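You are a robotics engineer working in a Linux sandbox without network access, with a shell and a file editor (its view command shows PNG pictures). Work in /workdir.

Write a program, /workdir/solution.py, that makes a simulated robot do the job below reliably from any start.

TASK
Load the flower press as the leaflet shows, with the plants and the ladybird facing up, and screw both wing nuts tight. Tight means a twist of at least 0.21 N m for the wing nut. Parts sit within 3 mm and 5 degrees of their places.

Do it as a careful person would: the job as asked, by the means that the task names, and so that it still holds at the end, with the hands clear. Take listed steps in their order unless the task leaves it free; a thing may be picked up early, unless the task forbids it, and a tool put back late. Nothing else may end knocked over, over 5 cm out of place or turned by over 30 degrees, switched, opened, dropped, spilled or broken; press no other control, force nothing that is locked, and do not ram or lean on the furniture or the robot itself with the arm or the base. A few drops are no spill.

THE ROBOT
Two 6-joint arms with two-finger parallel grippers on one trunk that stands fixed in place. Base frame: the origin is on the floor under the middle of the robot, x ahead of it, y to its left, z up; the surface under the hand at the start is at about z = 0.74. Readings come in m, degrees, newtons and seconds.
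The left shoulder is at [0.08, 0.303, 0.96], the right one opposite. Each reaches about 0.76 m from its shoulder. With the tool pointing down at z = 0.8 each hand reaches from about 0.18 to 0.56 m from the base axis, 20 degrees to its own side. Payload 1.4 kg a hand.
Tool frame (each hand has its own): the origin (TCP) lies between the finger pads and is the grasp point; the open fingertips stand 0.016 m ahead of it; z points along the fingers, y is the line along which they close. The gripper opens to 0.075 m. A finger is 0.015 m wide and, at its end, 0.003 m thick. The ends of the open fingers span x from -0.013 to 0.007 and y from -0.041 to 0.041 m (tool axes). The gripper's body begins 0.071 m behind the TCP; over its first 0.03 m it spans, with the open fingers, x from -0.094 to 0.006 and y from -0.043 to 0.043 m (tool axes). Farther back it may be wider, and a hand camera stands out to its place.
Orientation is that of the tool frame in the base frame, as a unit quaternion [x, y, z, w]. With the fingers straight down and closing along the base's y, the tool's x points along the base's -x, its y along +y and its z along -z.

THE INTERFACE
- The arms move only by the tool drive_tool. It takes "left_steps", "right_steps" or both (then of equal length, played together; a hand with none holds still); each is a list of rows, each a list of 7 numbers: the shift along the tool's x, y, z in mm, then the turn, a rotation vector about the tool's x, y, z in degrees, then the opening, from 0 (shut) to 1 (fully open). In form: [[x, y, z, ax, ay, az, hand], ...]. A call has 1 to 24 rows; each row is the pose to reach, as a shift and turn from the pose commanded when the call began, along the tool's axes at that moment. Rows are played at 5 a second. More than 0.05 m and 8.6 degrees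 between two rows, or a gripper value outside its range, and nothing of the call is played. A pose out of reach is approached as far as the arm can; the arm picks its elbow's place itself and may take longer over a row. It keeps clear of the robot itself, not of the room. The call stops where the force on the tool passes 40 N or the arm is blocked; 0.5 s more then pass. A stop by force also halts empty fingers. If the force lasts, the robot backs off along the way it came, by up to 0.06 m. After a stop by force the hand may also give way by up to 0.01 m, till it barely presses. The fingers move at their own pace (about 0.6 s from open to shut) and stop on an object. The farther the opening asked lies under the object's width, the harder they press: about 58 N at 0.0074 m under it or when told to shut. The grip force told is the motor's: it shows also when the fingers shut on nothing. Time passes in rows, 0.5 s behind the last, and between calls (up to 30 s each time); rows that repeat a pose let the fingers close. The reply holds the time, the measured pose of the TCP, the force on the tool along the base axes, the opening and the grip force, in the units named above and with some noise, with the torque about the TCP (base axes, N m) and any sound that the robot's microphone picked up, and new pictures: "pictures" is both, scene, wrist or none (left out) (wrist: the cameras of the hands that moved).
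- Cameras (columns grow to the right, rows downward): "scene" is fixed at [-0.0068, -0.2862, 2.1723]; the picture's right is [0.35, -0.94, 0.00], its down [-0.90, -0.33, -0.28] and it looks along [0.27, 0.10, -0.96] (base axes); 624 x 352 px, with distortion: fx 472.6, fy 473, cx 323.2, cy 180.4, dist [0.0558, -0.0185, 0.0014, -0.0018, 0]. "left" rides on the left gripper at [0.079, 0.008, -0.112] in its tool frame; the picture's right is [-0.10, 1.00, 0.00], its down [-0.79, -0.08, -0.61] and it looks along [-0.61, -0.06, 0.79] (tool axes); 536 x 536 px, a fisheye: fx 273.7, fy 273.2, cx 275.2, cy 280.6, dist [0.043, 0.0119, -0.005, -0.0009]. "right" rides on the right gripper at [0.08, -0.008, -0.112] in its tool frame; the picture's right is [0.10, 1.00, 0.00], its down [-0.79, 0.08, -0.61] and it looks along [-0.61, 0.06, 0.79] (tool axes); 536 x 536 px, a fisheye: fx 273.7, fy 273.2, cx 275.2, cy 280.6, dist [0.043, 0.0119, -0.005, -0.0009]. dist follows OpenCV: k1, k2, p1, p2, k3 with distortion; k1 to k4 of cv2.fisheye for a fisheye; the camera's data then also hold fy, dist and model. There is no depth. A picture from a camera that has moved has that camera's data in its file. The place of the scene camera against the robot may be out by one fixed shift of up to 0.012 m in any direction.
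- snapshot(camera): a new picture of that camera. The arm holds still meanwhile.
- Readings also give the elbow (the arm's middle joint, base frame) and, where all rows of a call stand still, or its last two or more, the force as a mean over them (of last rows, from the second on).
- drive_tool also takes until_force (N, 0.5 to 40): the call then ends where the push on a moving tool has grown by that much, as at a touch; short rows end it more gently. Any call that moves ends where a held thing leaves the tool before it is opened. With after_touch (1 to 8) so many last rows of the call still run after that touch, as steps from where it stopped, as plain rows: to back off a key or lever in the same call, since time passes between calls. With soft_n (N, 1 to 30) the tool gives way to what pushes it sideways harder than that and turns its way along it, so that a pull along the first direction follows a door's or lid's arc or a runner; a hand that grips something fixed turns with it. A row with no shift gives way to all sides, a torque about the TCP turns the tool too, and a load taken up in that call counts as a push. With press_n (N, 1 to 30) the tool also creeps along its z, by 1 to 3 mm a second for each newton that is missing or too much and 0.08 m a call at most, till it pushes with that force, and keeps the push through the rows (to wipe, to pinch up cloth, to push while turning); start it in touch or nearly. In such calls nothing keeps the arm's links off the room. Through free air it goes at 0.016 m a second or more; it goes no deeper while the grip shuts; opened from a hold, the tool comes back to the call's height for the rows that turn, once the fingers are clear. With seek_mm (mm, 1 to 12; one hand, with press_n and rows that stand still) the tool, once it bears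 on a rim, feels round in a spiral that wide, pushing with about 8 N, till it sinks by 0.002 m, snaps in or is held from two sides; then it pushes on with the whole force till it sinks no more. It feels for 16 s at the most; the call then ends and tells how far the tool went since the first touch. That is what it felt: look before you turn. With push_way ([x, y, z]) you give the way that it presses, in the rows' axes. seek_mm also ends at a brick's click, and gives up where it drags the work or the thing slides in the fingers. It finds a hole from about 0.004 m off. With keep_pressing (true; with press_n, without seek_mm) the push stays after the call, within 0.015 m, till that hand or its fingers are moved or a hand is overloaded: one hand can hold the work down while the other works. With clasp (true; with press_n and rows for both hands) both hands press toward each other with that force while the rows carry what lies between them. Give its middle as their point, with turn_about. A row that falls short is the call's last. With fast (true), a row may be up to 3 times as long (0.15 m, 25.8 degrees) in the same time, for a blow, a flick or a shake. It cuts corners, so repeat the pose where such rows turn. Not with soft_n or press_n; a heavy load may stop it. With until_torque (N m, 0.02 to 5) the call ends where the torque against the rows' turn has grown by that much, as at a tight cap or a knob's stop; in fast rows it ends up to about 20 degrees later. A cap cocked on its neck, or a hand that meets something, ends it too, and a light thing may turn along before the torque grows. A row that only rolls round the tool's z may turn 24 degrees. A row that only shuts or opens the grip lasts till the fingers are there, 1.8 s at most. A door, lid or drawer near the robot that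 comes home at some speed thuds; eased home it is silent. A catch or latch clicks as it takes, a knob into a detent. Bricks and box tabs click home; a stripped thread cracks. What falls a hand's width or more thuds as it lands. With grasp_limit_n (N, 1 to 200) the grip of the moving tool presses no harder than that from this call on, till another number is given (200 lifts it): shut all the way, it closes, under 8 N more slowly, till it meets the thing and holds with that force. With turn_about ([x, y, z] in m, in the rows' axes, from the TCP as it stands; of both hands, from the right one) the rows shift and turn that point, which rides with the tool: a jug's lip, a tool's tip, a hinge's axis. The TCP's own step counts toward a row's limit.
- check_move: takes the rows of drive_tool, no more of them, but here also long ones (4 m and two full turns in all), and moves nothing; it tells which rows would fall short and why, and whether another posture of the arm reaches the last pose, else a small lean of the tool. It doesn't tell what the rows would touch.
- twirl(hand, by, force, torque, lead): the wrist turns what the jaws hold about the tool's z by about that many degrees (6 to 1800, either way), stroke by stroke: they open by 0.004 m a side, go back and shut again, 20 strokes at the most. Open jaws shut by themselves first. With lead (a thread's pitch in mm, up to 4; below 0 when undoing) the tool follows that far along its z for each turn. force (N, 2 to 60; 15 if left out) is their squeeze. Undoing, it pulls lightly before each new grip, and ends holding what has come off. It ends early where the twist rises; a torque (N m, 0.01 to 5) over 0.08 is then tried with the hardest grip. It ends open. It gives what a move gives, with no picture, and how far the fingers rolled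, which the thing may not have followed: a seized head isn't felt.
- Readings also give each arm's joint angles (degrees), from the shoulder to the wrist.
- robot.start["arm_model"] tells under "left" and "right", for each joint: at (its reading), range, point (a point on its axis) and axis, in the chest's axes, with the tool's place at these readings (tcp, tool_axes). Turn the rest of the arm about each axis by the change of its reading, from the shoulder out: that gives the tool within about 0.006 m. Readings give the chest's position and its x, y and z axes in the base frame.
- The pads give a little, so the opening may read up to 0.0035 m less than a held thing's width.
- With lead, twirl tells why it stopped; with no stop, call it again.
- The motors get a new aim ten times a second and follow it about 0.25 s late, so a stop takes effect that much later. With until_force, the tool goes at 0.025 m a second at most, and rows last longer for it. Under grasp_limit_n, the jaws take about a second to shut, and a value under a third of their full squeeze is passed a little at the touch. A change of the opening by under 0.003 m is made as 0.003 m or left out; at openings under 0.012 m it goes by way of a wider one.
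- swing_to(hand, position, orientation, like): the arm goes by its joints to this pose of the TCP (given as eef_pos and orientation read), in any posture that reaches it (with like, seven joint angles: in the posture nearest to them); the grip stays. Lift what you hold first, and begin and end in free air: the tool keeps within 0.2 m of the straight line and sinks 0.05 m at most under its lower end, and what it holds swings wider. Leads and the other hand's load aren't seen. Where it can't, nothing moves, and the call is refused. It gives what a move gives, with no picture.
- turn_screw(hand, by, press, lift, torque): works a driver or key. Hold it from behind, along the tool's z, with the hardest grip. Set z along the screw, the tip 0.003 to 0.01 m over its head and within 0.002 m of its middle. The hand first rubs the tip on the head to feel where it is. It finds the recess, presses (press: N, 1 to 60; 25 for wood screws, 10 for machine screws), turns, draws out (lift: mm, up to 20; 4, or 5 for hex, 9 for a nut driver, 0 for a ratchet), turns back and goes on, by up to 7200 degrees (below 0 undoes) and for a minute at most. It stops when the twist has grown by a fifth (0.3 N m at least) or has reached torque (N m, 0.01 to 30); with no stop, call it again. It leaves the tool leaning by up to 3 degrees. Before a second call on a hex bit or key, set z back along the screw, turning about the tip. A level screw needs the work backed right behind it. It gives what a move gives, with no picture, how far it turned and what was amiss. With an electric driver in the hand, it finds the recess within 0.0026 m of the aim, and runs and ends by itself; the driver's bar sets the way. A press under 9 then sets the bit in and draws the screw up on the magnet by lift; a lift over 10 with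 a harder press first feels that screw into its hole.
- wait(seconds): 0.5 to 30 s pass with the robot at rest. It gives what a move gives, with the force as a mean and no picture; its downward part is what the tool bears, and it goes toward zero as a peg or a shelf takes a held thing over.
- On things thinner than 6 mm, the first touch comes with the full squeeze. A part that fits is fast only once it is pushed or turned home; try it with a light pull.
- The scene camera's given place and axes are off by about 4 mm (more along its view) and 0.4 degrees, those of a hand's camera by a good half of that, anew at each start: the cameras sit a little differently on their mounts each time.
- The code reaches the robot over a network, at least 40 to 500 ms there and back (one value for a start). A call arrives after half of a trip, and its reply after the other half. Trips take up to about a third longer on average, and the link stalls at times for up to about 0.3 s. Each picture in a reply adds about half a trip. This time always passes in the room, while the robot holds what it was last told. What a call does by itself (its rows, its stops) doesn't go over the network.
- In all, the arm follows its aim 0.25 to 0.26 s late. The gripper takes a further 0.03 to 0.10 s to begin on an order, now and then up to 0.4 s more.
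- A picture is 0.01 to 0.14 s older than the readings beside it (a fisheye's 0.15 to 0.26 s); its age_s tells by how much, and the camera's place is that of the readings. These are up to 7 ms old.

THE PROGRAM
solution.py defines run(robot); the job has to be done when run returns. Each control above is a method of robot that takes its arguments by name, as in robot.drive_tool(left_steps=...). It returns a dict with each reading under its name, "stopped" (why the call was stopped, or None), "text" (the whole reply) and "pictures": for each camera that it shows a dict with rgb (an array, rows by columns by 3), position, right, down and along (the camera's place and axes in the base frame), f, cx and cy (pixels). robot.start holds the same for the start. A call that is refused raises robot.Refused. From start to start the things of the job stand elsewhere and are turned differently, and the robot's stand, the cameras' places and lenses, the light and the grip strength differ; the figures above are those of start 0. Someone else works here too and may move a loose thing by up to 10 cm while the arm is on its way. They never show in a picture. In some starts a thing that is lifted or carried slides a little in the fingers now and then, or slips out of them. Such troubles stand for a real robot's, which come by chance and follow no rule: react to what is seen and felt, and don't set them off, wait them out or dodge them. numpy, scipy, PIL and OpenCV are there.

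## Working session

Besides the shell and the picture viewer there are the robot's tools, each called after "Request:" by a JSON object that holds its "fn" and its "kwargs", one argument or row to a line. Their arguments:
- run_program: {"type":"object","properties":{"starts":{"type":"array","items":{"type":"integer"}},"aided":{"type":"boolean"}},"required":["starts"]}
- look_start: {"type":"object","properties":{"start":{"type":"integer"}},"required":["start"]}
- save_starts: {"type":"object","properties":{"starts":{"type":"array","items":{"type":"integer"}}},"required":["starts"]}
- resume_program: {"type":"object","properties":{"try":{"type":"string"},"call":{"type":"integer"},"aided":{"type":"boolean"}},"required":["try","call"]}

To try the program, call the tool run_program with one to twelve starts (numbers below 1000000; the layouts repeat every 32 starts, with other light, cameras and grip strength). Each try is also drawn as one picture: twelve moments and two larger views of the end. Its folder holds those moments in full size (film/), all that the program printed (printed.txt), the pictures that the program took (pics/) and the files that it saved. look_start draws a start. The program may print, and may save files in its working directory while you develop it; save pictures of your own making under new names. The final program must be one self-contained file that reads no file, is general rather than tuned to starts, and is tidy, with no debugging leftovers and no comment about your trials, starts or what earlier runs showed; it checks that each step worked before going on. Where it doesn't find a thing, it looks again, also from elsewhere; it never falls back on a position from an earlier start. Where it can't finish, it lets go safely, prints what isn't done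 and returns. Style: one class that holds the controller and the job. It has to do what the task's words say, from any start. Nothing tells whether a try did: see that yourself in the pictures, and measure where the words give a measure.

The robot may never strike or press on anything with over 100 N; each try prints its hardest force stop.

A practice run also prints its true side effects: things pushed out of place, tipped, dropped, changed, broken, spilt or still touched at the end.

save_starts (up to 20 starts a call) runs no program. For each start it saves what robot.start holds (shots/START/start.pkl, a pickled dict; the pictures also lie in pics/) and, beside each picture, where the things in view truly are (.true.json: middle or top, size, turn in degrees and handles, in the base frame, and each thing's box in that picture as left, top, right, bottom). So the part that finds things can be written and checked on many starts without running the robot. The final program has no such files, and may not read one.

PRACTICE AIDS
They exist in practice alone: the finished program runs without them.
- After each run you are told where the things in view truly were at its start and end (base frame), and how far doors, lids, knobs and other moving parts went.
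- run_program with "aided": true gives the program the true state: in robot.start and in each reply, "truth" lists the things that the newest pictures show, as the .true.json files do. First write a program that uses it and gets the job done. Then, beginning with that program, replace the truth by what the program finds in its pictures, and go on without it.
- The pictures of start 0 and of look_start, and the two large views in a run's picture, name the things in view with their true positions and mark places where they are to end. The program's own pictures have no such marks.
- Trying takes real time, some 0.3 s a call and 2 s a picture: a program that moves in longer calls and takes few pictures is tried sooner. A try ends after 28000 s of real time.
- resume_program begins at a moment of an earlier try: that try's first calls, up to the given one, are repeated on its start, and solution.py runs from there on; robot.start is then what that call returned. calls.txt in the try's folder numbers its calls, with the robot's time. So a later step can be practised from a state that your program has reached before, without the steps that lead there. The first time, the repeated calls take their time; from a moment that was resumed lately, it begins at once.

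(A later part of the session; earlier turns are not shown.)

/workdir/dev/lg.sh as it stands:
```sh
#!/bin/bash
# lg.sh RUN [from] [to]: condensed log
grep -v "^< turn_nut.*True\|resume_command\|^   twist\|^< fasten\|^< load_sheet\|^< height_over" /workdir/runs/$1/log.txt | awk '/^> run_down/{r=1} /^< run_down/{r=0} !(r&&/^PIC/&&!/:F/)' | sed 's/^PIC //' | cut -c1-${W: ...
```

Request:
{"fn": "run_program", "kwargs": {
  "starts": [64,65,66,67,68,69,70,71,72,74,75,76]
}}

```text
start 64: the program ran to its end; ended at 1035 s after 451 calls; force stops 0; side effects: none; picture: runs/036_start64/film.png
truly, at the start (base frame, m): flower press base middle [0.423, -0.284, 0.762], turned 166.0 degrees; daisy blotter middle [0.424, -0.038, 0.753], turned -100.0 degrees; corrugated card middle [0.411, -0.466, 0.754], turned -79.0 degrees; fern blotter middle [0.5, -0.449, 0.753], turned -79.0 degrees; corrugated card middle [0.335, -0.022, 0.754], turned -100.0 degrees; ladybird board middle [0.512, -0.053, 0.756], turned -100.0 degrees; wing nut middle [0.588, -0.134, 0.747], turned -91.0 degrees; wing nut middle [0.302, -0.557, 0.747], turned -14.0 degrees; stubby screwdriver middle [0.283, 0.271, 0.792], turned 86.0 degrees; cross screw middle [0.283, 0.33, 0.752], turned 110.0 degrees; cross screw middle [0.283, 0.37, 0.752], turned 90.0 degrees; fittings stand middle [0.283, 0.379, 0.758], turned -90.0 degrees; name plate middle [0.283, 0.475, 0.762], turned -90.0 degrees; dinosaur stand middle [0.414, 0.42, 0.748], turned -90.0 degrees; orange rib middle [0.428, 0.185, 0.793], turned 0.0 degrees; tail spike piece middle [0.382, 0.185, 0.768], turned 0.0 degrees
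truly, at the end (base frame, m): flower press base middle [0.439, -0.3, 0.762], turned 168.0 degrees; daisy blotter middle [0.44, -0.3, 0.755], turned 169.0 degrees; corrugated card middle [0.44, -0.3, 0.759], turned -12.0 degrees; fern blotter middle [0.44, -0.3, 0.762], turned 168.0 degrees; corrugated card middle [0.44, -0.299, 0.766], turned 168.0 degrees; ladybird board middle [0.44, -0.3, 0.772], turned 169.0 degrees; wing nut middle [0.506, -0.313, 0.786], turned -3.0 degrees; wing nut middle [0.38, -0.105, 0.746], turned 12.0 degrees; stubby screwdriver middle [0.283, 0.271, 0.792], turned 86.0 degrees; cross screw middle [0.283, 0.33, 0.752], turned 110.0 degrees; cross screw middle [0.283, 0.37, 0.752], turned 90.0 degrees; fittings stand middle [0.283, 0.379, 0.758], turned -90.0 degrees; name plate middle [0.283, 0.475, 0.762], turned -90.0 degrees; dinosaur stand middle [0.414, 0.42, 0.748], turned -90.0 degrees; orange rib middle [0.428, 0.185, 0.793], turned 0.0 degrees; tail spike piece middle [0.382, 0.185, 0.768], turned 0.0 degrees
Not done: a wing nut can't be got at. 5 of 5 sheets are loaded and 1 of 2 wing nuts are tight.
['daisy', 'card', 'fern', 'card', 'ladybird'] 451 94 1034 s

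start 65: the program ran to its end; ended at 2438 s after 1169 calls; force stops 0; side effects: none; picture: runs/036_start65/film.png
truly, at the start (base frame, m): flower press base middle [0.491, -0.281, 0.762], turned 7.0 degrees; daisy blotter middle [0.457, -0.022, 0.753], turned -82.0 degrees; corrugated card middle [0.394, -0.514, 0.754], turned -94.0 degrees; fern blotter middle [0.484, -0.519, 0.753], turned -94.0 degrees; corrugated card middle [0.367, -0.034, 0.754], turned -82.0 degrees; ladybird board middle [0.546, -0.009, 0.756], turned -82.0 degrees; wing nut middle [0.285, -0.207, 0.747], turned 81.0 degrees; wing nut middle [0.3, -0.582, 0.747], turned -177.0 degrees; stubby screwdriver middle [0.233, 0.271, 0.792], turned 86.0 degrees; cross screw middle [0.233, 0.33, 0.752], turned 110.0 degrees; cross screw middle [0.233, 0.37, 0.752], turned 90.0 degrees; fittings stand middle [0.233, 0.379, 0.758], turned -90.0 degrees; dinosaur stand middle [0.364, 0.42, 0.748], turned -90.0 degrees; orange rib middle [0.378, 0.185, 0.793], turned 0.0 degrees; name plate middle [0.233, 0.475, 0.762], turned -90.0 degrees; dinosaur backbone middle [0.493, 0.406, 0.792], turned -90.0 degrees
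truly, at the end (base frame, m): flower press base middle [0.552, -0.295, 0.762], turned 87.0 degrees; daisy blotter middle [0.552, -0.295, 0.755], turned -93.0 degrees; corrugated card middle [0.552, -0.295, 0.759], turned 87.0 degrees; fern blotter middle [0.552, -0.295, 0.762], turned -93.0 degrees; corrugated card middle [0.552, -0.295, 0.766], turned -94.0 degrees; ladybird board middle [0.552, -0.295, 0.772], turned -94.0 degrees; wing nut middle [0.416, -0.309, 0.746], turned 175.0 degrees; wing nut middle [0.548, -0.362, 0.786], turned -123.0 degrees; stubby screwdriver middle [0.233, 0.271, 0.792], turned 86.0 degrees; cross screw middle [0.233, 0.33, 0.752], turned 110.0 degrees; cross screw middle [0.233, 0.37, 0.752], turned 90.0 degrees; fittings stand middle [0.233, 0.379, 0.758], turned -90.0 degrees; dinosaur stand middle [0.364, 0.42, 0.748], turned -90.0 degrees; orange rib middle [0.378, 0.185, 0.793], turned 0.0 degrees; name plate middle [0.233, 0.475, 0.762], turned -90.0 degrees; dinosaur backbone middle [0.493, 0.406, 0.792], turned -90.0 degrees
Not done: a wing nut can't be got at. 5 of 5 sheets are loaded and 1 of 2 wing nuts are tight.
['daisy', 'card', 'fern', 'card', 'ladybird'] 1169 260 2472 s

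start 66: the program ran to its end; ended at 680 s after 342 calls; force stops 0; side effects: none; picture: runs/036_start66/film.png
truly, at the start (base frame, m): flower press base middle [0.5, -0.248, 0.762], turned -87.0 degrees; daisy blotter middle [0.52, -0.045, 0.753], turned -106.0 degrees; corrugated card middle [0.537, -0.483, 0.754], turned -92.0 degrees; fern blotter middle [0.626, -0.485, 0.753], turned -92.0 degrees; corrugated card middle [0.433, -0.02, 0.754], turned -106.0 degrees; ladybird board middle [0.606, -0.07, 0.756], turned -106.0 degrees; wing nut middle [0.441, -0.483, 0.747], turned -164.0 degrees; wing nut middle [0.603, -0.313, 0.747], turned -94.0 degrees; stubby screwdriver middle [0.333, 0.271, 0.792], turned 86.0 degrees; cross screw middle [0.333, 0.33, 0.752], turned 110.0 degrees; cross screw middle [0.333, 0.37, 0.752], turned 90.0 degrees; fittings stand middle [0.333, 0.379, 0.758], turned -90.0 degrees; name plate middle [0.333, 0.475, 0.762], turned -90.0 degrees; dinosaur stand middle [0.464, 0.42, 0.748], turned -90.0 degrees; tail spike piece middle [0.432, 0.185, 0.768], turned 0.0 degrees; orange rib middle [0.478, 0.185, 0.793], turned 0.0 degrees
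truly, at the end (base frame, m): flower press base middle [0.507, -0.244, 0.762], turned -92.0 degrees; daisy blotter middle [0.506, -0.243, 0.755], turned -92.0 degrees; corrugated card middle [0.507, -0.244, 0.759], turned -92.0 degrees; fern blotter middle [0.507, -0.244, 0.762], turned -92.0 degrees; corrugated card middle [0.506, -0.243, 0.766], turned -92.0 degrees; ladybird board middle [0.507, -0.244, 0.772], turned -92.0 degrees; wing nut middle [0.45, -0.505, 0.749], turned -77.0 degrees; wing nut middle [0.446, -0.319, 0.746], turned 23.0 degrees; stubby screwdriver middle [0.333, 0.271, 0.792], turned 86.0 degrees; cross screw middle [0.333, 0.33, 0.752], turned 110.0 degrees; cross screw middle [0.333, 0.37, 0.752], turned 90.0 degrees; fittings stand middle [0.333, 0.379, 0.758], turned -90.0 degrees; name plate middle [0.333, 0.475, 0.762], turned -90.0 degrees; dinosaur stand middle [0.464, 0.42, 0.748], turned -90.0 degrees; tail spike piece middle [0.432, 0.185, 0.768], turned 0.0 degrees; orange rib middle [0.478, 0.185, 0.793], turned 0.0 degrees
Not done: a wing nut can't be got at. 5 of 5 sheets are loaded and 0 of 2 wing nuts are tight.
['daisy', 'card', 'fern', 'card', 'ladybird'] 342 68 628 s

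start 67: the program ran to its end; ended at 1584 s after 716 calls; force stops 0; side effects: none; picture: runs/036_start67/film.png
truly, at the start (base frame, m): flower press base middle [0.38, -0.314, 0.762], turned -177.0 degrees; daisy blotter middle [0.394, -0.047, 0.753], turned -102.0 degrees; corrugated card middle [0.422, -0.453, 0.754], turned -108.0 degrees; fern blotter middle [0.508, -0.481, 0.753], turned -108.0 degrees; corrugated card middle [0.306, -0.028, 0.754], turned -102.0 degrees; ladybird board middle [0.481, -0.066, 0.756], turned -102.0 degrees; wing nut middle [0.431, -0.233, 0.747], turned 138.0 degrees; wing nut middle [0.51, -0.228, 0.747], turned 115.0 degrees; drying rest middle [0.394, -0.047, 0.746], turned -102.0 degrees; drying rest middle [0.465, -0.467, 0.746], turned -108.0 degrees; orange rib middle [0.378, 0.185, 0.793], turned 0.0 degrees; tail spike piece middle [0.332, 0.185, 0.768], turned 0.0 degrees; short leg frame middle [0.424, 0.185, 0.786], turned 0.0 degrees; slotted stand middle [0.378, 0.185, 0.747], turned -90.0 degrees; stubby screwdriver middle [0.233, 0.271, 0.792], turned 86.0 degrees; cross screw middle [0.233, 0.33, 0.752], turned 110.0 degrees
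truly, at the end (base frame, m): flower press base middle [0.389, -0.316, 0.762], turned 174.0 degrees; daisy blotter middle [0.388, -0.315, 0.755], turned 174.0 degrees; corrugated card middle [0.388, -0.316, 0.759], turned -6.0 degrees; fern blotter middle [0.388, -0.316, 0.762], turned 174.0 degrees; corrugated card middle [0.388, -0.315, 0.766], turned 174.0 degrees; ladybird board middle [0.388, -0.315, 0.772], turned 174.0 degrees; wing nut middle [0.397, -0.257, 0.746], turned -139.0 degrees; wing nut middle [0.457, -0.323, 0.786], turned -33.0 degrees; stubby screwdriver middle [0.233, 0.271, 0.792], turned 86.0 degrees; cross screw middle [0.233, 0.37, 0.752], turned 90.0 degrees; cross screw middle [0.233, 0.33, 0.752], turned 110.0 degrees; fittings stand middle [0.233, 0.379, 0.758], turned -90.0 degrees; dinosaur stand middle [0.364, 0.42, 0.748], turned -90.0 degrees; name plate middle [0.233, 0.475, 0.762], turned -90.0 degrees; orange rib middle [0.378, 0.185, 0.793], turned 0.0 degrees; drying rest middle [0.463, -0.466, 0.746], turned -108.0 degrees
Not done: a wing nut couldn't be stood up. 5 of 5 sheets are loaded and 1 of 2 wing nuts are tight.
['daisy', 'card', 'fern', 'card', 'ladybird'] 716 151 1528 s

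start 68: the program ran to its end; ended at 826 s after 374 calls; force stops 0; side effects: none; picture: runs/036_start68/film.png
truly, at the start (base frame, m): flower press base middle [0.327, -0.314, 0.762], turned 72.0 degrees; daisy blotter middle [0.406, -0.033, 0.753], turned -73.0 degrees; corrugated card middle [0.406, -0.516, 0.754], turned -83.0 degrees; fern blotter middle [0.496, -0.505, 0.753], turned -83.0 degrees; corrugated card middle [0.32, -0.059, 0.754], turned -73.0 degrees; ladybird board middle [0.492, -0.007, 0.756], turned -73.0 degrees; wing nut middle [0.534, -0.22, 0.747], turned 94.0 degrees; wing nut middle [0.507, -0.347, 0.747], turned 172.0 degrees; drying rest middle [0.406, -0.033, 0.746], turned -73.0 degrees; orange rib middle [0.378, 0.185, 0.793], turned 0.0 degrees; tail spike piece middle [0.332, 0.185, 0.768], turned 0.0 degrees; short leg frame middle [0.424, 0.185, 0.786], turned 0.0 degrees; slotted stand middle [0.378, 0.185, 0.747], turned -90.0 degrees; stubby screwdriver middle [0.233, 0.271, 0.792], turned 86.0 degrees; drying rest middle [0.451, -0.51, 0.746], turned -83.0 degrees; fittings stand middle [0.233, 0.379, 0.758], turned -90.0 degrees
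truly, at the end (base frame, m): flower press base middle [0.322, -0.318, 0.762], turned 72.0 degrees; daisy blotter middle [0.323, -0.318, 0.755], turned -108.0 degrees; corrugated card middle [0.324, -0.317, 0.759], turned -108.0 degrees; fern blotter middle [0.322, -0.317, 0.762], turned -108.0 degrees; corrugated card middle [0.323, -0.317, 0.766], turned -109.0 degrees; ladybird board middle [0.323, -0.317, 0.772], turned -109.0 degrees; wing nut middle [0.374, -0.137, 0.746], turned -48.0 degrees; wing nut middle [0.301, -0.383, 0.786], turned -47.0 degrees; stubby screwdriver middle [0.233, 0.271, 0.792], turned 86.0 degrees; cross screw middle [0.233, 0.37, 0.752], turned 90.0 degrees; fittings stand middle [0.233, 0.379, 0.758], turned -90.0 degrees; dinosaur stand middle [0.364, 0.42, 0.748], turned -90.0 degrees; name plate middle [0.233, 0.475, 0.762], turned -90.0 degrees; orange rib middle [0.378, 0.185, 0.793], turned 0.0 degrees; dinosaur backbone middle [0.493, 0.406, 0.792], turned -90.0 degrees; tail spike piece middle [0.332, 0.185, 0.768], turned 0.0 degrees
Not done: a wing nut can't be got at. 5 of 5 sheets are loaded and 1 of 2 wing nuts are tight.
['daisy', 'card', 'fern', 'card', 'ladybird'] 374 70 874 s

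start 69: the program ran to its end; ended at 939 s after 460 calls; force stops 0; side effects: none; picture: runs/036_start69/film.png
truly, at the start (base frame, m): flower press base middle [0.511, -0.285, 0.762], turned -132.0 degrees; daisy blotter middle [0.497, -0.066, 0.753], turned -79.0 degrees; corrugated card middle [0.52, -0.529, 0.754], turned -60.0 degrees; fern blotter middle [0.597, -0.484, 0.753], turned -60.0 degrees; corrugated card middle [0.409, -0.084, 0.754], turned -79.0 degrees; ladybird board middle [0.585, -0.049, 0.756], turned -79.0 degrees; wing nut middle [0.373, -0.35, 0.747], turned -8.0 degrees; wing nut middle [0.413, -0.529, 0.747], turned 87.0 degrees; stubby screwdriver middle [0.333, 0.271, 0.792], turned 86.0 degrees; cross screw middle [0.333, 0.33, 0.752], turned 110.0 degrees; cross screw middle [0.333, 0.37, 0.752], turned 90.0 degrees; fittings stand middle [0.333, 0.379, 0.758], turned -90.0 degrees; name plate middle [0.333, 0.475, 0.762], turned -90.0 degrees; dinosaur stand middle [0.464, 0.42, 0.748], turned -90.0 degrees; tail spike piece middle [0.432, 0.185, 0.768], turned 0.0 degrees; orange rib middle [0.478, 0.185, 0.793], turned 0.0 degrees
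truly, at the end (base frame, m): flower press base middle [0.512, -0.285, 0.762], turned -132.0 degrees; daisy blotter middle [0.513, -0.286, 0.755], turned -132.0 degrees; corrugated card middle [0.511, -0.284, 0.759], turned 48.0 degrees; fern blotter middle [0.512, -0.285, 0.762], turned 48.0 degrees; corrugated card middle [0.512, -0.285, 0.766], turned 48.0 degrees; ladybird board middle [0.513, -0.285, 0.772], turned -132.0 degrees; wing nut middle [0.448, -0.219, 0.746], turned 97.0 degrees; wing nut middle [0.421, -0.431, 0.746], turned 3.0 degrees; stubby screwdriver middle [0.333, 0.271, 0.792], turned 86.0 degrees; cross screw middle [0.333, 0.33, 0.752], turned 110.0 degrees; cross screw middle [0.333, 0.37, 0.752], turned 90.0 degrees; fittings stand middle [0.333, 0.379, 0.758], turned -90.0 degrees; name plate middle [0.333, 0.475, 0.762], turned -90.0 degrees; dinosaur stand middle [0.464, 0.42, 0.748], turned -90.0 degrees; tail spike piece middle [0.432, 0.185, 0.768], turned 0.0 degrees; orange rib middle [0.478, 0.185, 0.793], turned 0.0 degrees
Not done: a wing nut couldn't be stood up. 5 of 5 sheets are loaded and 0 of 2 wing nuts are tight.
['daisy', 'card', 'fern', 'card', 'ladybird'] 460 88 742 s

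start 70: the program ran to its end; ended at 774 s after 346 calls; force stops 0; side effects: none; picture: runs/036_start70/film.png
truly, at the start (base frame, m): flower press base middle [0.463, -0.321, 0.762], turned 12.0 degrees; daisy blotter middle [0.491, -0.039, 0.753], turned -100.0 degrees; corrugated card middle [0.529, -0.522, 0.754], turned -52.0 degrees; fern blotter middle [0.601, -0.467, 0.753], turned -52.0 degrees; corrugated card middle [0.402, -0.023, 0.754], turned -100.0 degrees; ladybird board middle [0.58, -0.055, 0.756], turned -100.0 degrees; wing nut middle [0.511, -0.195, 0.747], turned -81.0 degrees; wing nut middle [0.565, -0.231, 0.747], turned -41.0 degrees; stubby screwdriver middle [0.333, 0.271, 0.792], turned 86.0 degrees; cross screw middle [0.333, 0.33, 0.752], turned 110.0 degrees; cross screw middle [0.333, 0.37, 0.752], turned 90.0 degrees; fittings stand middle [0.333, 0.379, 0.758], turned -90.0 degrees; name plate middle [0.333, 0.475, 0.762], turned -90.0 degrees; dinosaur stand middle [0.464, 0.42, 0.748], turned -90.0 degrees; tail spike piece middle [0.432, 0.185, 0.768], turned 0.0 degrees; orange rib middle [0.478, 0.185, 0.793], turned 0.0 degrees
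truly, at the end (base frame, m): flower press base middle [0.529, -0.084, 0.773], turned 80.0 degrees; daisy blotter middle [0.529, -0.084, 0.767], turned -100.0 degrees; corrugated card middle [0.529, -0.083, 0.77], turned 80.0 degrees; fern blotter middle [0.529, -0.083, 0.773], turned 80.0 degrees; corrugated card middle [0.529, -0.082, 0.777], turned -100.0 degrees; ladybird board middle [0.529, -0.081, 0.783], turned -100.0 degrees; wing nut middle [0.542, -0.013, 0.793], turned 121.0 degrees; wing nut middle [0.393, -0.207, 0.746], turned -34.0 degrees; stubby screwdriver middle [0.333, 0.271, 0.792], turned 86.0 degrees; cross screw middle [0.333, 0.33, 0.752], turned 110.0 degrees; cross screw middle [0.333, 0.37, 0.752], turned 90.0 degrees; fittings stand middle [0.333, 0.379, 0.758], turned -90.0 degrees; name plate middle [0.333, 0.475, 0.762], turned -90.0 degrees; dinosaur stand middle [0.464, 0.42, 0.748], turned -90.0 degrees; tail spike piece middle [0.432, 0.185, 0.768], turned 0.0 degrees; orange rib middle [0.478, 0.185, 0.793], turned 0.0 degrees
Not done: the press can't be found. 5 of 5 sheets are loaded and 0 of 2 wing nuts are tight.
['daisy', 'card', 'fern', 'card', 'ladybird'] 346 87 1059 s

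start 71: the program ran to its end; ended at 1355 s after 599 calls; force stops 0; side effects: none; picture: runs/036_start71/film.png
truly, at the start (base frame, m): flower press base middle [0.549, -0.205, 0.762], turned -154.0 degrees; daisy blotter middle [0.459, -0.044, 0.753], turned -90.0 degrees; corrugated card middle [0.509, -0.402, 0.754], turned -101.0 degrees; fern blotter middle [0.598, -0.419, 0.753], turned -101.0 degrees; corrugated card middle [0.369, -0.044, 0.754], turned -90.0 degrees; ladybird board middle [0.549, -0.044, 0.756], turned -90.0 degrees; wing nut middle [0.368, -0.286, 0.747], turned -150.0 degrees; wing nut middle [0.43, -0.387, 0.747], turned -75.0 degrees; stubby screwdriver middle [0.333, 0.271, 0.792], turned 86.0 degrees; cross screw middle [0.333, 0.37, 0.752], turned 90.0 degrees; cross screw middle [0.333, 0.33, 0.752], turned 110.0 degrees; fittings stand middle [0.333, 0.379, 0.758], turned -90.0 degrees; name plate middle [0.333, 0.475, 0.762], turned -90.0 degrees; dinosaur stand middle [0.464, 0.42, 0.748], turned -90.0 degrees; tail spike piece middle [0.432, 0.185, 0.768], turned 0.0 degrees; orange rib middle [0.478, 0.185, 0.793], turned 0.0 degrees
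truly, at the end (base frame, m): flower press base middle [0.538, -0.208, 0.762], turned -154.0 degrees; daisy blotter middle [0.537, -0.208, 0.755], turned -154.0 degrees; corrugated card middle [0.537, -0.208, 0.759], turned 26.0 degrees; fern blotter middle [0.537, -0.208, 0.762], turned -154.0 degrees; corrugated card middle [0.537, -0.209, 0.766], turned -154.0 degrees; ladybird board middle [0.537, -0.208, 0.772], turned -154.0 degrees; wing nut middle [0.477, -0.238, 0.786], turned 174.0 degrees; wing nut middle [0.599, -0.178, 0.786], turned 170.0 degrees; stubby screwdriver middle [0.333, 0.271, 0.792], turned 86.0 degrees; cross screw middle [0.333, 0.37, 0.752], turned 90.0 degrees; cross screw middle [0.333, 0.33, 0.752], turned 110.0 degrees; fittings stand middle [0.333, 0.379, 0.758], turned -90.0 degrees; name plate middle [0.333, 0.475, 0.762], turned -90.0 degrees; dinosaur stand middle [0.464, 0.42, 0.748], turned -90.0 degrees; tail spike piece middle [0.432, 0.185, 0.768], turned 0.0 degrees; orange rib middle [0.478, 0.185, 0.793], turned 0.0 degrees
The press is loaded; its wing nuts bore 0.31 and 0.30 N m.
['daisy', 'card', 'fern', 'card', 'ladybird'] 599 97 1801 s

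start 72: the program ran to its end; ended at 1251 s after 590 calls; force stops 0; side effects: none; picture: runs/036_start72/film.png
truly, at the start (base frame, m): flower press base middle [0.473, -0.173, 0.762], turned -7.0 degrees; daisy blotter middle [0.52, -0.035, 0.753], turned -96.0 degrees; corrugated card middle [0.533, -0.509, 0.754], turned -101.0 degrees; fern blotter middle [0.621, -0.527, 0.753], turned -101.0 degrees; corrugated card middle [0.43, -0.025, 0.754], turned -96.0 degrees; ladybird board middle [0.609, -0.045, 0.756], turned -96.0 degrees; wing nut middle [0.498, -0.37, 0.747], turned 27.0 degrees; wing nut middle [0.482, -0.266, 0.747], turned -149.0 degrees; stubby screwdriver middle [0.333, 0.271, 0.792], turned 86.0 degrees; cross screw middle [0.333, 0.37, 0.752], turned 90.0 degrees; cross screw middle [0.333, 0.33, 0.752], turned 110.0 degrees; fittings stand middle [0.333, 0.379, 0.758], turned -90.0 degrees; name plate middle [0.333, 0.475, 0.762], turned -90.0 degrees; dinosaur stand middle [0.464, 0.42, 0.748], turned -90.0 degrees; tail spike piece middle [0.432, 0.185, 0.768], turned 0.0 degrees; orange rib middle [0.478, 0.185, 0.793], turned 0.0 degrees
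truly, at the end (base frame, m): flower press base middle [0.463, -0.157, 0.762], turned 1.0 degrees; daisy blotter middle [0.463, -0.157, 0.755], turned -179.0 degrees; corrugated card middle [0.463, -0.156, 0.759], turned 1.0 degrees; fern blotter middle [0.462, -0.156, 0.762], turned -179.0 degrees; corrugated card middle [0.462, -0.156, 0.766], turned -179.0 degrees; ladybird board middle [0.462, -0.157, 0.772], turned -180.0 degrees; wing nut middle [0.526, -0.201, 0.746], turned 154.0 degrees; wing nut middle [0.427, -0.331, 0.746], turned 120.0 degrees; stubby screwdriver middle [0.333, 0.271, 0.792], turned 86.0 degrees; cross screw middle [0.333, 0.37, 0.752], turned 90.0 degrees; cross screw middle [0.333, 0.33, 0.752], turned 110.0 degrees; fittings stand middle [0.333, 0.379, 0.758], turned -90.0 degrees; name plate middle [0.333, 0.475, 0.762], turned -90.0 degrees; dinosaur stand middle [0.464, 0.42, 0.748], turned -90.0 degrees; tail spike piece middle [0.432, 0.185, 0.768], turned 0.0 degrees; orange rib middle [0.478, 0.185, 0.793], turned 0.0 degrees
Not done: a wing nut can't be got at. 5 of 5 sheets are loaded and 0 of 2 wing nuts are tight.
['daisy', 'card', 'fern', 'card', 'ladybird'] 590 119 1134 s

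start 74: the program ran to its end; ended at 87 s after 36 calls; force stops 0; side effects: none; picture: runs/036_start74/film.png
truly, at the start (base frame, m): flower press base middle [0.391, -0.373, 0.762], turned 89.0 degrees; daisy blotter middle [0.52, -0.059, 0.753], turned -73.0 degrees; corrugated card middle [0.515, -0.439, 0.754], turned -102.0 degrees; fern blotter middle [0.603, -0.458, 0.753], turned -102.0 degrees; corrugated card middle [0.433, -0.085, 0.754], turned -73.0 degrees; ladybird board middle [0.606, -0.034, 0.756], turned -73.0 degrees; wing nut middle [0.525, -0.23, 0.747], turned 141.0 degrees; wing nut middle [0.579, -0.272, 0.747], turned -179.0 degrees; tail spike piece middle [0.432, 0.185, 0.768], turned 0.0 degrees; stubby screwdriver middle [0.333, 0.271, 0.792], turned 86.0 degrees; orange rib middle [0.478, 0.185, 0.793], turned 0.0 degrees; drying rest middle [0.52, -0.059, 0.746], turned -73.0 degrees; slotted stand middle [0.478, 0.185, 0.747], turned -90.0 degrees; short leg frame middle [0.524, 0.185, 0.786], turned 0.0 degrees; cross screw middle [0.333, 0.33, 0.752], turned 110.0 degrees; fittings stand middle [0.333, 0.379, 0.758], turned -90.0 degrees
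truly, at the end (base frame, m): flower press base middle [0.391, -0.373, 0.762], turned 89.0 degrees; daisy blotter middle [0.535, -0.197, 0.752], turned -80.0 degrees; corrugated card middle [0.515, -0.439, 0.754], turned -102.0 degrees; fern blotter middle [0.603, -0.458, 0.753], turned -102.0 degrees; corrugated card middle [0.433, -0.085, 0.754], turned -73.0 degrees; ladybird board middle [0.606, -0.034, 0.756], turned -73.0 degrees; wing nut middle [0.577, -0.273, 0.746], turned -176.0 degrees; stubby screwdriver middle [0.333, 0.271, 0.792], turned 86.0 degrees; cross screw middle [0.333, 0.37, 0.752], turned 90.0 degrees; cross screw middle [0.333, 0.33, 0.752], turned 110.0 degrees; fittings stand middle [0.333, 0.379, 0.758], turned -90.0 degrees; name plate middle [0.333, 0.475, 0.762], turned -90.0 degrees; dinosaur stand middle [0.464, 0.42, 0.748], turned -90.0 degrees; tail spike piece middle [0.432, 0.185, 0.768], turned 0.0 degrees; orange rib middle [0.478, 0.185, 0.793], turned 0.0 degrees; drying rest middle [0.559, -0.448, 0.746], turned -102.0 degrees
Not done: the daisy blotter can't be got at. 0 of 5 sheets are loaded and 0 of 2 wing nuts are tight.
[] 36 9 67 s

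start 75: the program ran to its end; ended at 962 s after 406 calls; force stops 0; side effects: none; picture: runs/036_start75/film.png
truly, at the start (base frame, m): flower press base middle [0.526, -0.331, 0.762], turned -88.0 degrees; daisy blotter middle [0.436, -0.11, 0.753], turned -60.0 degrees; corrugated card middle [0.393, -0.552, 0.754], turned -67.0 degrees; fern blotter middle [0.476, -0.516, 0.753], turned -67.0 degrees; corrugated card middle [0.358, -0.155, 0.754], turned -60.0 degrees; ladybird board middle [0.514, -0.064, 0.756], turned -60.0 degrees; wing nut middle [0.336, -0.318, 0.747], turned 147.0 degrees; wing nut middle [0.418, -0.345, 0.747], turned -178.0 degrees; drying rest middle [0.436, -0.11, 0.746], turned -60.0 degrees; tail spike piece middle [0.382, 0.135, 0.768], turned 0.0 degrees; orange rib middle [0.428, 0.135, 0.793], turned 0.0 degrees; stubby screwdriver middle [0.283, 0.221, 0.792], turned 86.0 degrees; slotted stand middle [0.428, 0.135, 0.747], turned -90.0 degrees; short leg frame middle [0.474, 0.135, 0.786], turned 0.0 degrees; cross screw middle [0.283, 0.28, 0.752], turned 110.0 degrees; fittings stand middle [0.283, 0.329, 0.758], turned -90.0 degrees
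truly, at the end (base frame, m): flower press base middle [0.527, -0.331, 0.762], turned -88.0 degrees; daisy blotter middle [0.526, -0.331, 0.755], turned -88.0 degrees; corrugated card middle [0.526, -0.33, 0.759], turned -88.0 degrees; fern blotter middle [0.527, -0.332, 0.762], turned -88.0 degrees; corrugated card middle [0.526, -0.332, 0.766], turned -88.0 degrees; ladybird board middle [0.528, -0.331, 0.772], turned -88.0 degrees; wing nut middle [0.426, -0.3, 0.746], turned -28.0 degrees; wing nut middle [0.416, -0.436, 0.746], turned 74.0 degrees; name plate middle [0.283, 0.425, 0.762], turned -90.0 degrees; stubby screwdriver middle [0.283, 0.221, 0.792], turned 86.0 degrees; cross screw middle [0.283, 0.32, 0.752], turned 90.0 degrees; cross screw middle [0.283, 0.28, 0.752], turned 110.0 degrees; fittings stand middle [0.283, 0.329, 0.758], turned -90.0 degrees; dinosaur stand middle [0.414, 0.37, 0.748], turned -90.0 degrees; drying rest middle [0.429, -0.532, 0.746], turned -66.0 degrees; dinosaur backbone middle [0.543, 0.357, 0.792], turned -90.0 degrees
Not done: a wing nut couldn't be stood up. 5 of 5 sheets are loaded and 0 of 2 wing nuts are tight.
['daisy', 'card', 'fern', 'card', 'ladybird'] 406 79 720 s

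start 76: the program ran to its end; ended at 1360 s after 650 calls; force stops 0; side effects: none; picture: runs/036_start76/film.png
truly, at the start (base frame, m): flower press base middle [0.397, -0.433, 0.762], turned -57.0 degrees; daisy blotter middle [0.528, -0.078, 0.753], turned -98.0 degrees; corrugated card middle [0.519, -0.46, 0.754], turned -85.0 degrees; fern blotter middle [0.609, -0.452, 0.753], turned -85.0 degrees; corrugated card middle [0.439, -0.066, 0.754], turned -98.0 degrees; ladybird board middle [0.617, -0.09, 0.756], turned -98.0 degrees; wing nut middle [0.42, -0.241, 0.747], turned 21.0 degrees; wing nut middle [0.495, -0.313, 0.747], turned 72.0 degrees; stubby screwdriver middle [0.333, 0.271, 0.792], turned 86.0 degrees; cross screw middle [0.333, 0.33, 0.752], turned 110.0 degrees; cross screw middle [0.333, 0.37, 0.752], turned 90.0 degrees; fittings stand middle [0.333, 0.379, 0.758], turned -90.0 degrees; name plate middle [0.333, 0.475, 0.762], turned -90.0 degrees; dinosaur stand middle [0.464, 0.42, 0.748], turned -90.0 degrees; tail spike piece middle [0.432, 0.185, 0.768], turned 0.0 degrees; orange rib middle [0.478, 0.185, 0.793], turned 0.0 degrees
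truly, at the end (base frame, m): flower press base middle [0.391, -0.447, 0.762], turned -61.0 degrees; daisy blotter middle [0.39, -0.447, 0.755], turned 120.0 degrees; corrugated card middle [0.391, -0.446, 0.759], turned -60.0 degrees; fern blotter middle [0.39, -0.446, 0.762], turned 119.0 degrees; corrugated card middle [0.391, -0.446, 0.766], turned 119.0 degrees; ladybird board middle [0.391, -0.446, 0.772], turned 119.0 degrees; wing nut middle [0.4, -0.274, 0.749], turned 157.0 degrees; wing nut middle [0.424, -0.506, 0.786], turned 143.0 degrees; stubby screwdriver middle [0.333, 0.271, 0.792], turned 86.0 degrees; cross screw middle [0.333, 0.33, 0.752], turned 110.0 degrees; cross screw middle [0.333, 0.37, 0.752], turned 90.0 degrees; fittings stand middle [0.333, 0.379, 0.758], turned -90.0 degrees; name plate middle [0.333, 0.475, 0.762], turned -90.0 degrees; dinosaur stand middle [0.464, 0.42, 0.748], turned -90.0 degrees; tail spike piece middle [0.432, 0.185, 0.768], turned 0.0 degrees; orange rib middle [0.478, 0.185, 0.793], turned 0.0 degrees
Not done: a wing nut can't be got at. 5 of 5 sheets are loaded and 1 of 2 wing nuts are tight.
['daisy', 'card', 'fern', 'card', 'ladybird'] 650 117 1290 s
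```

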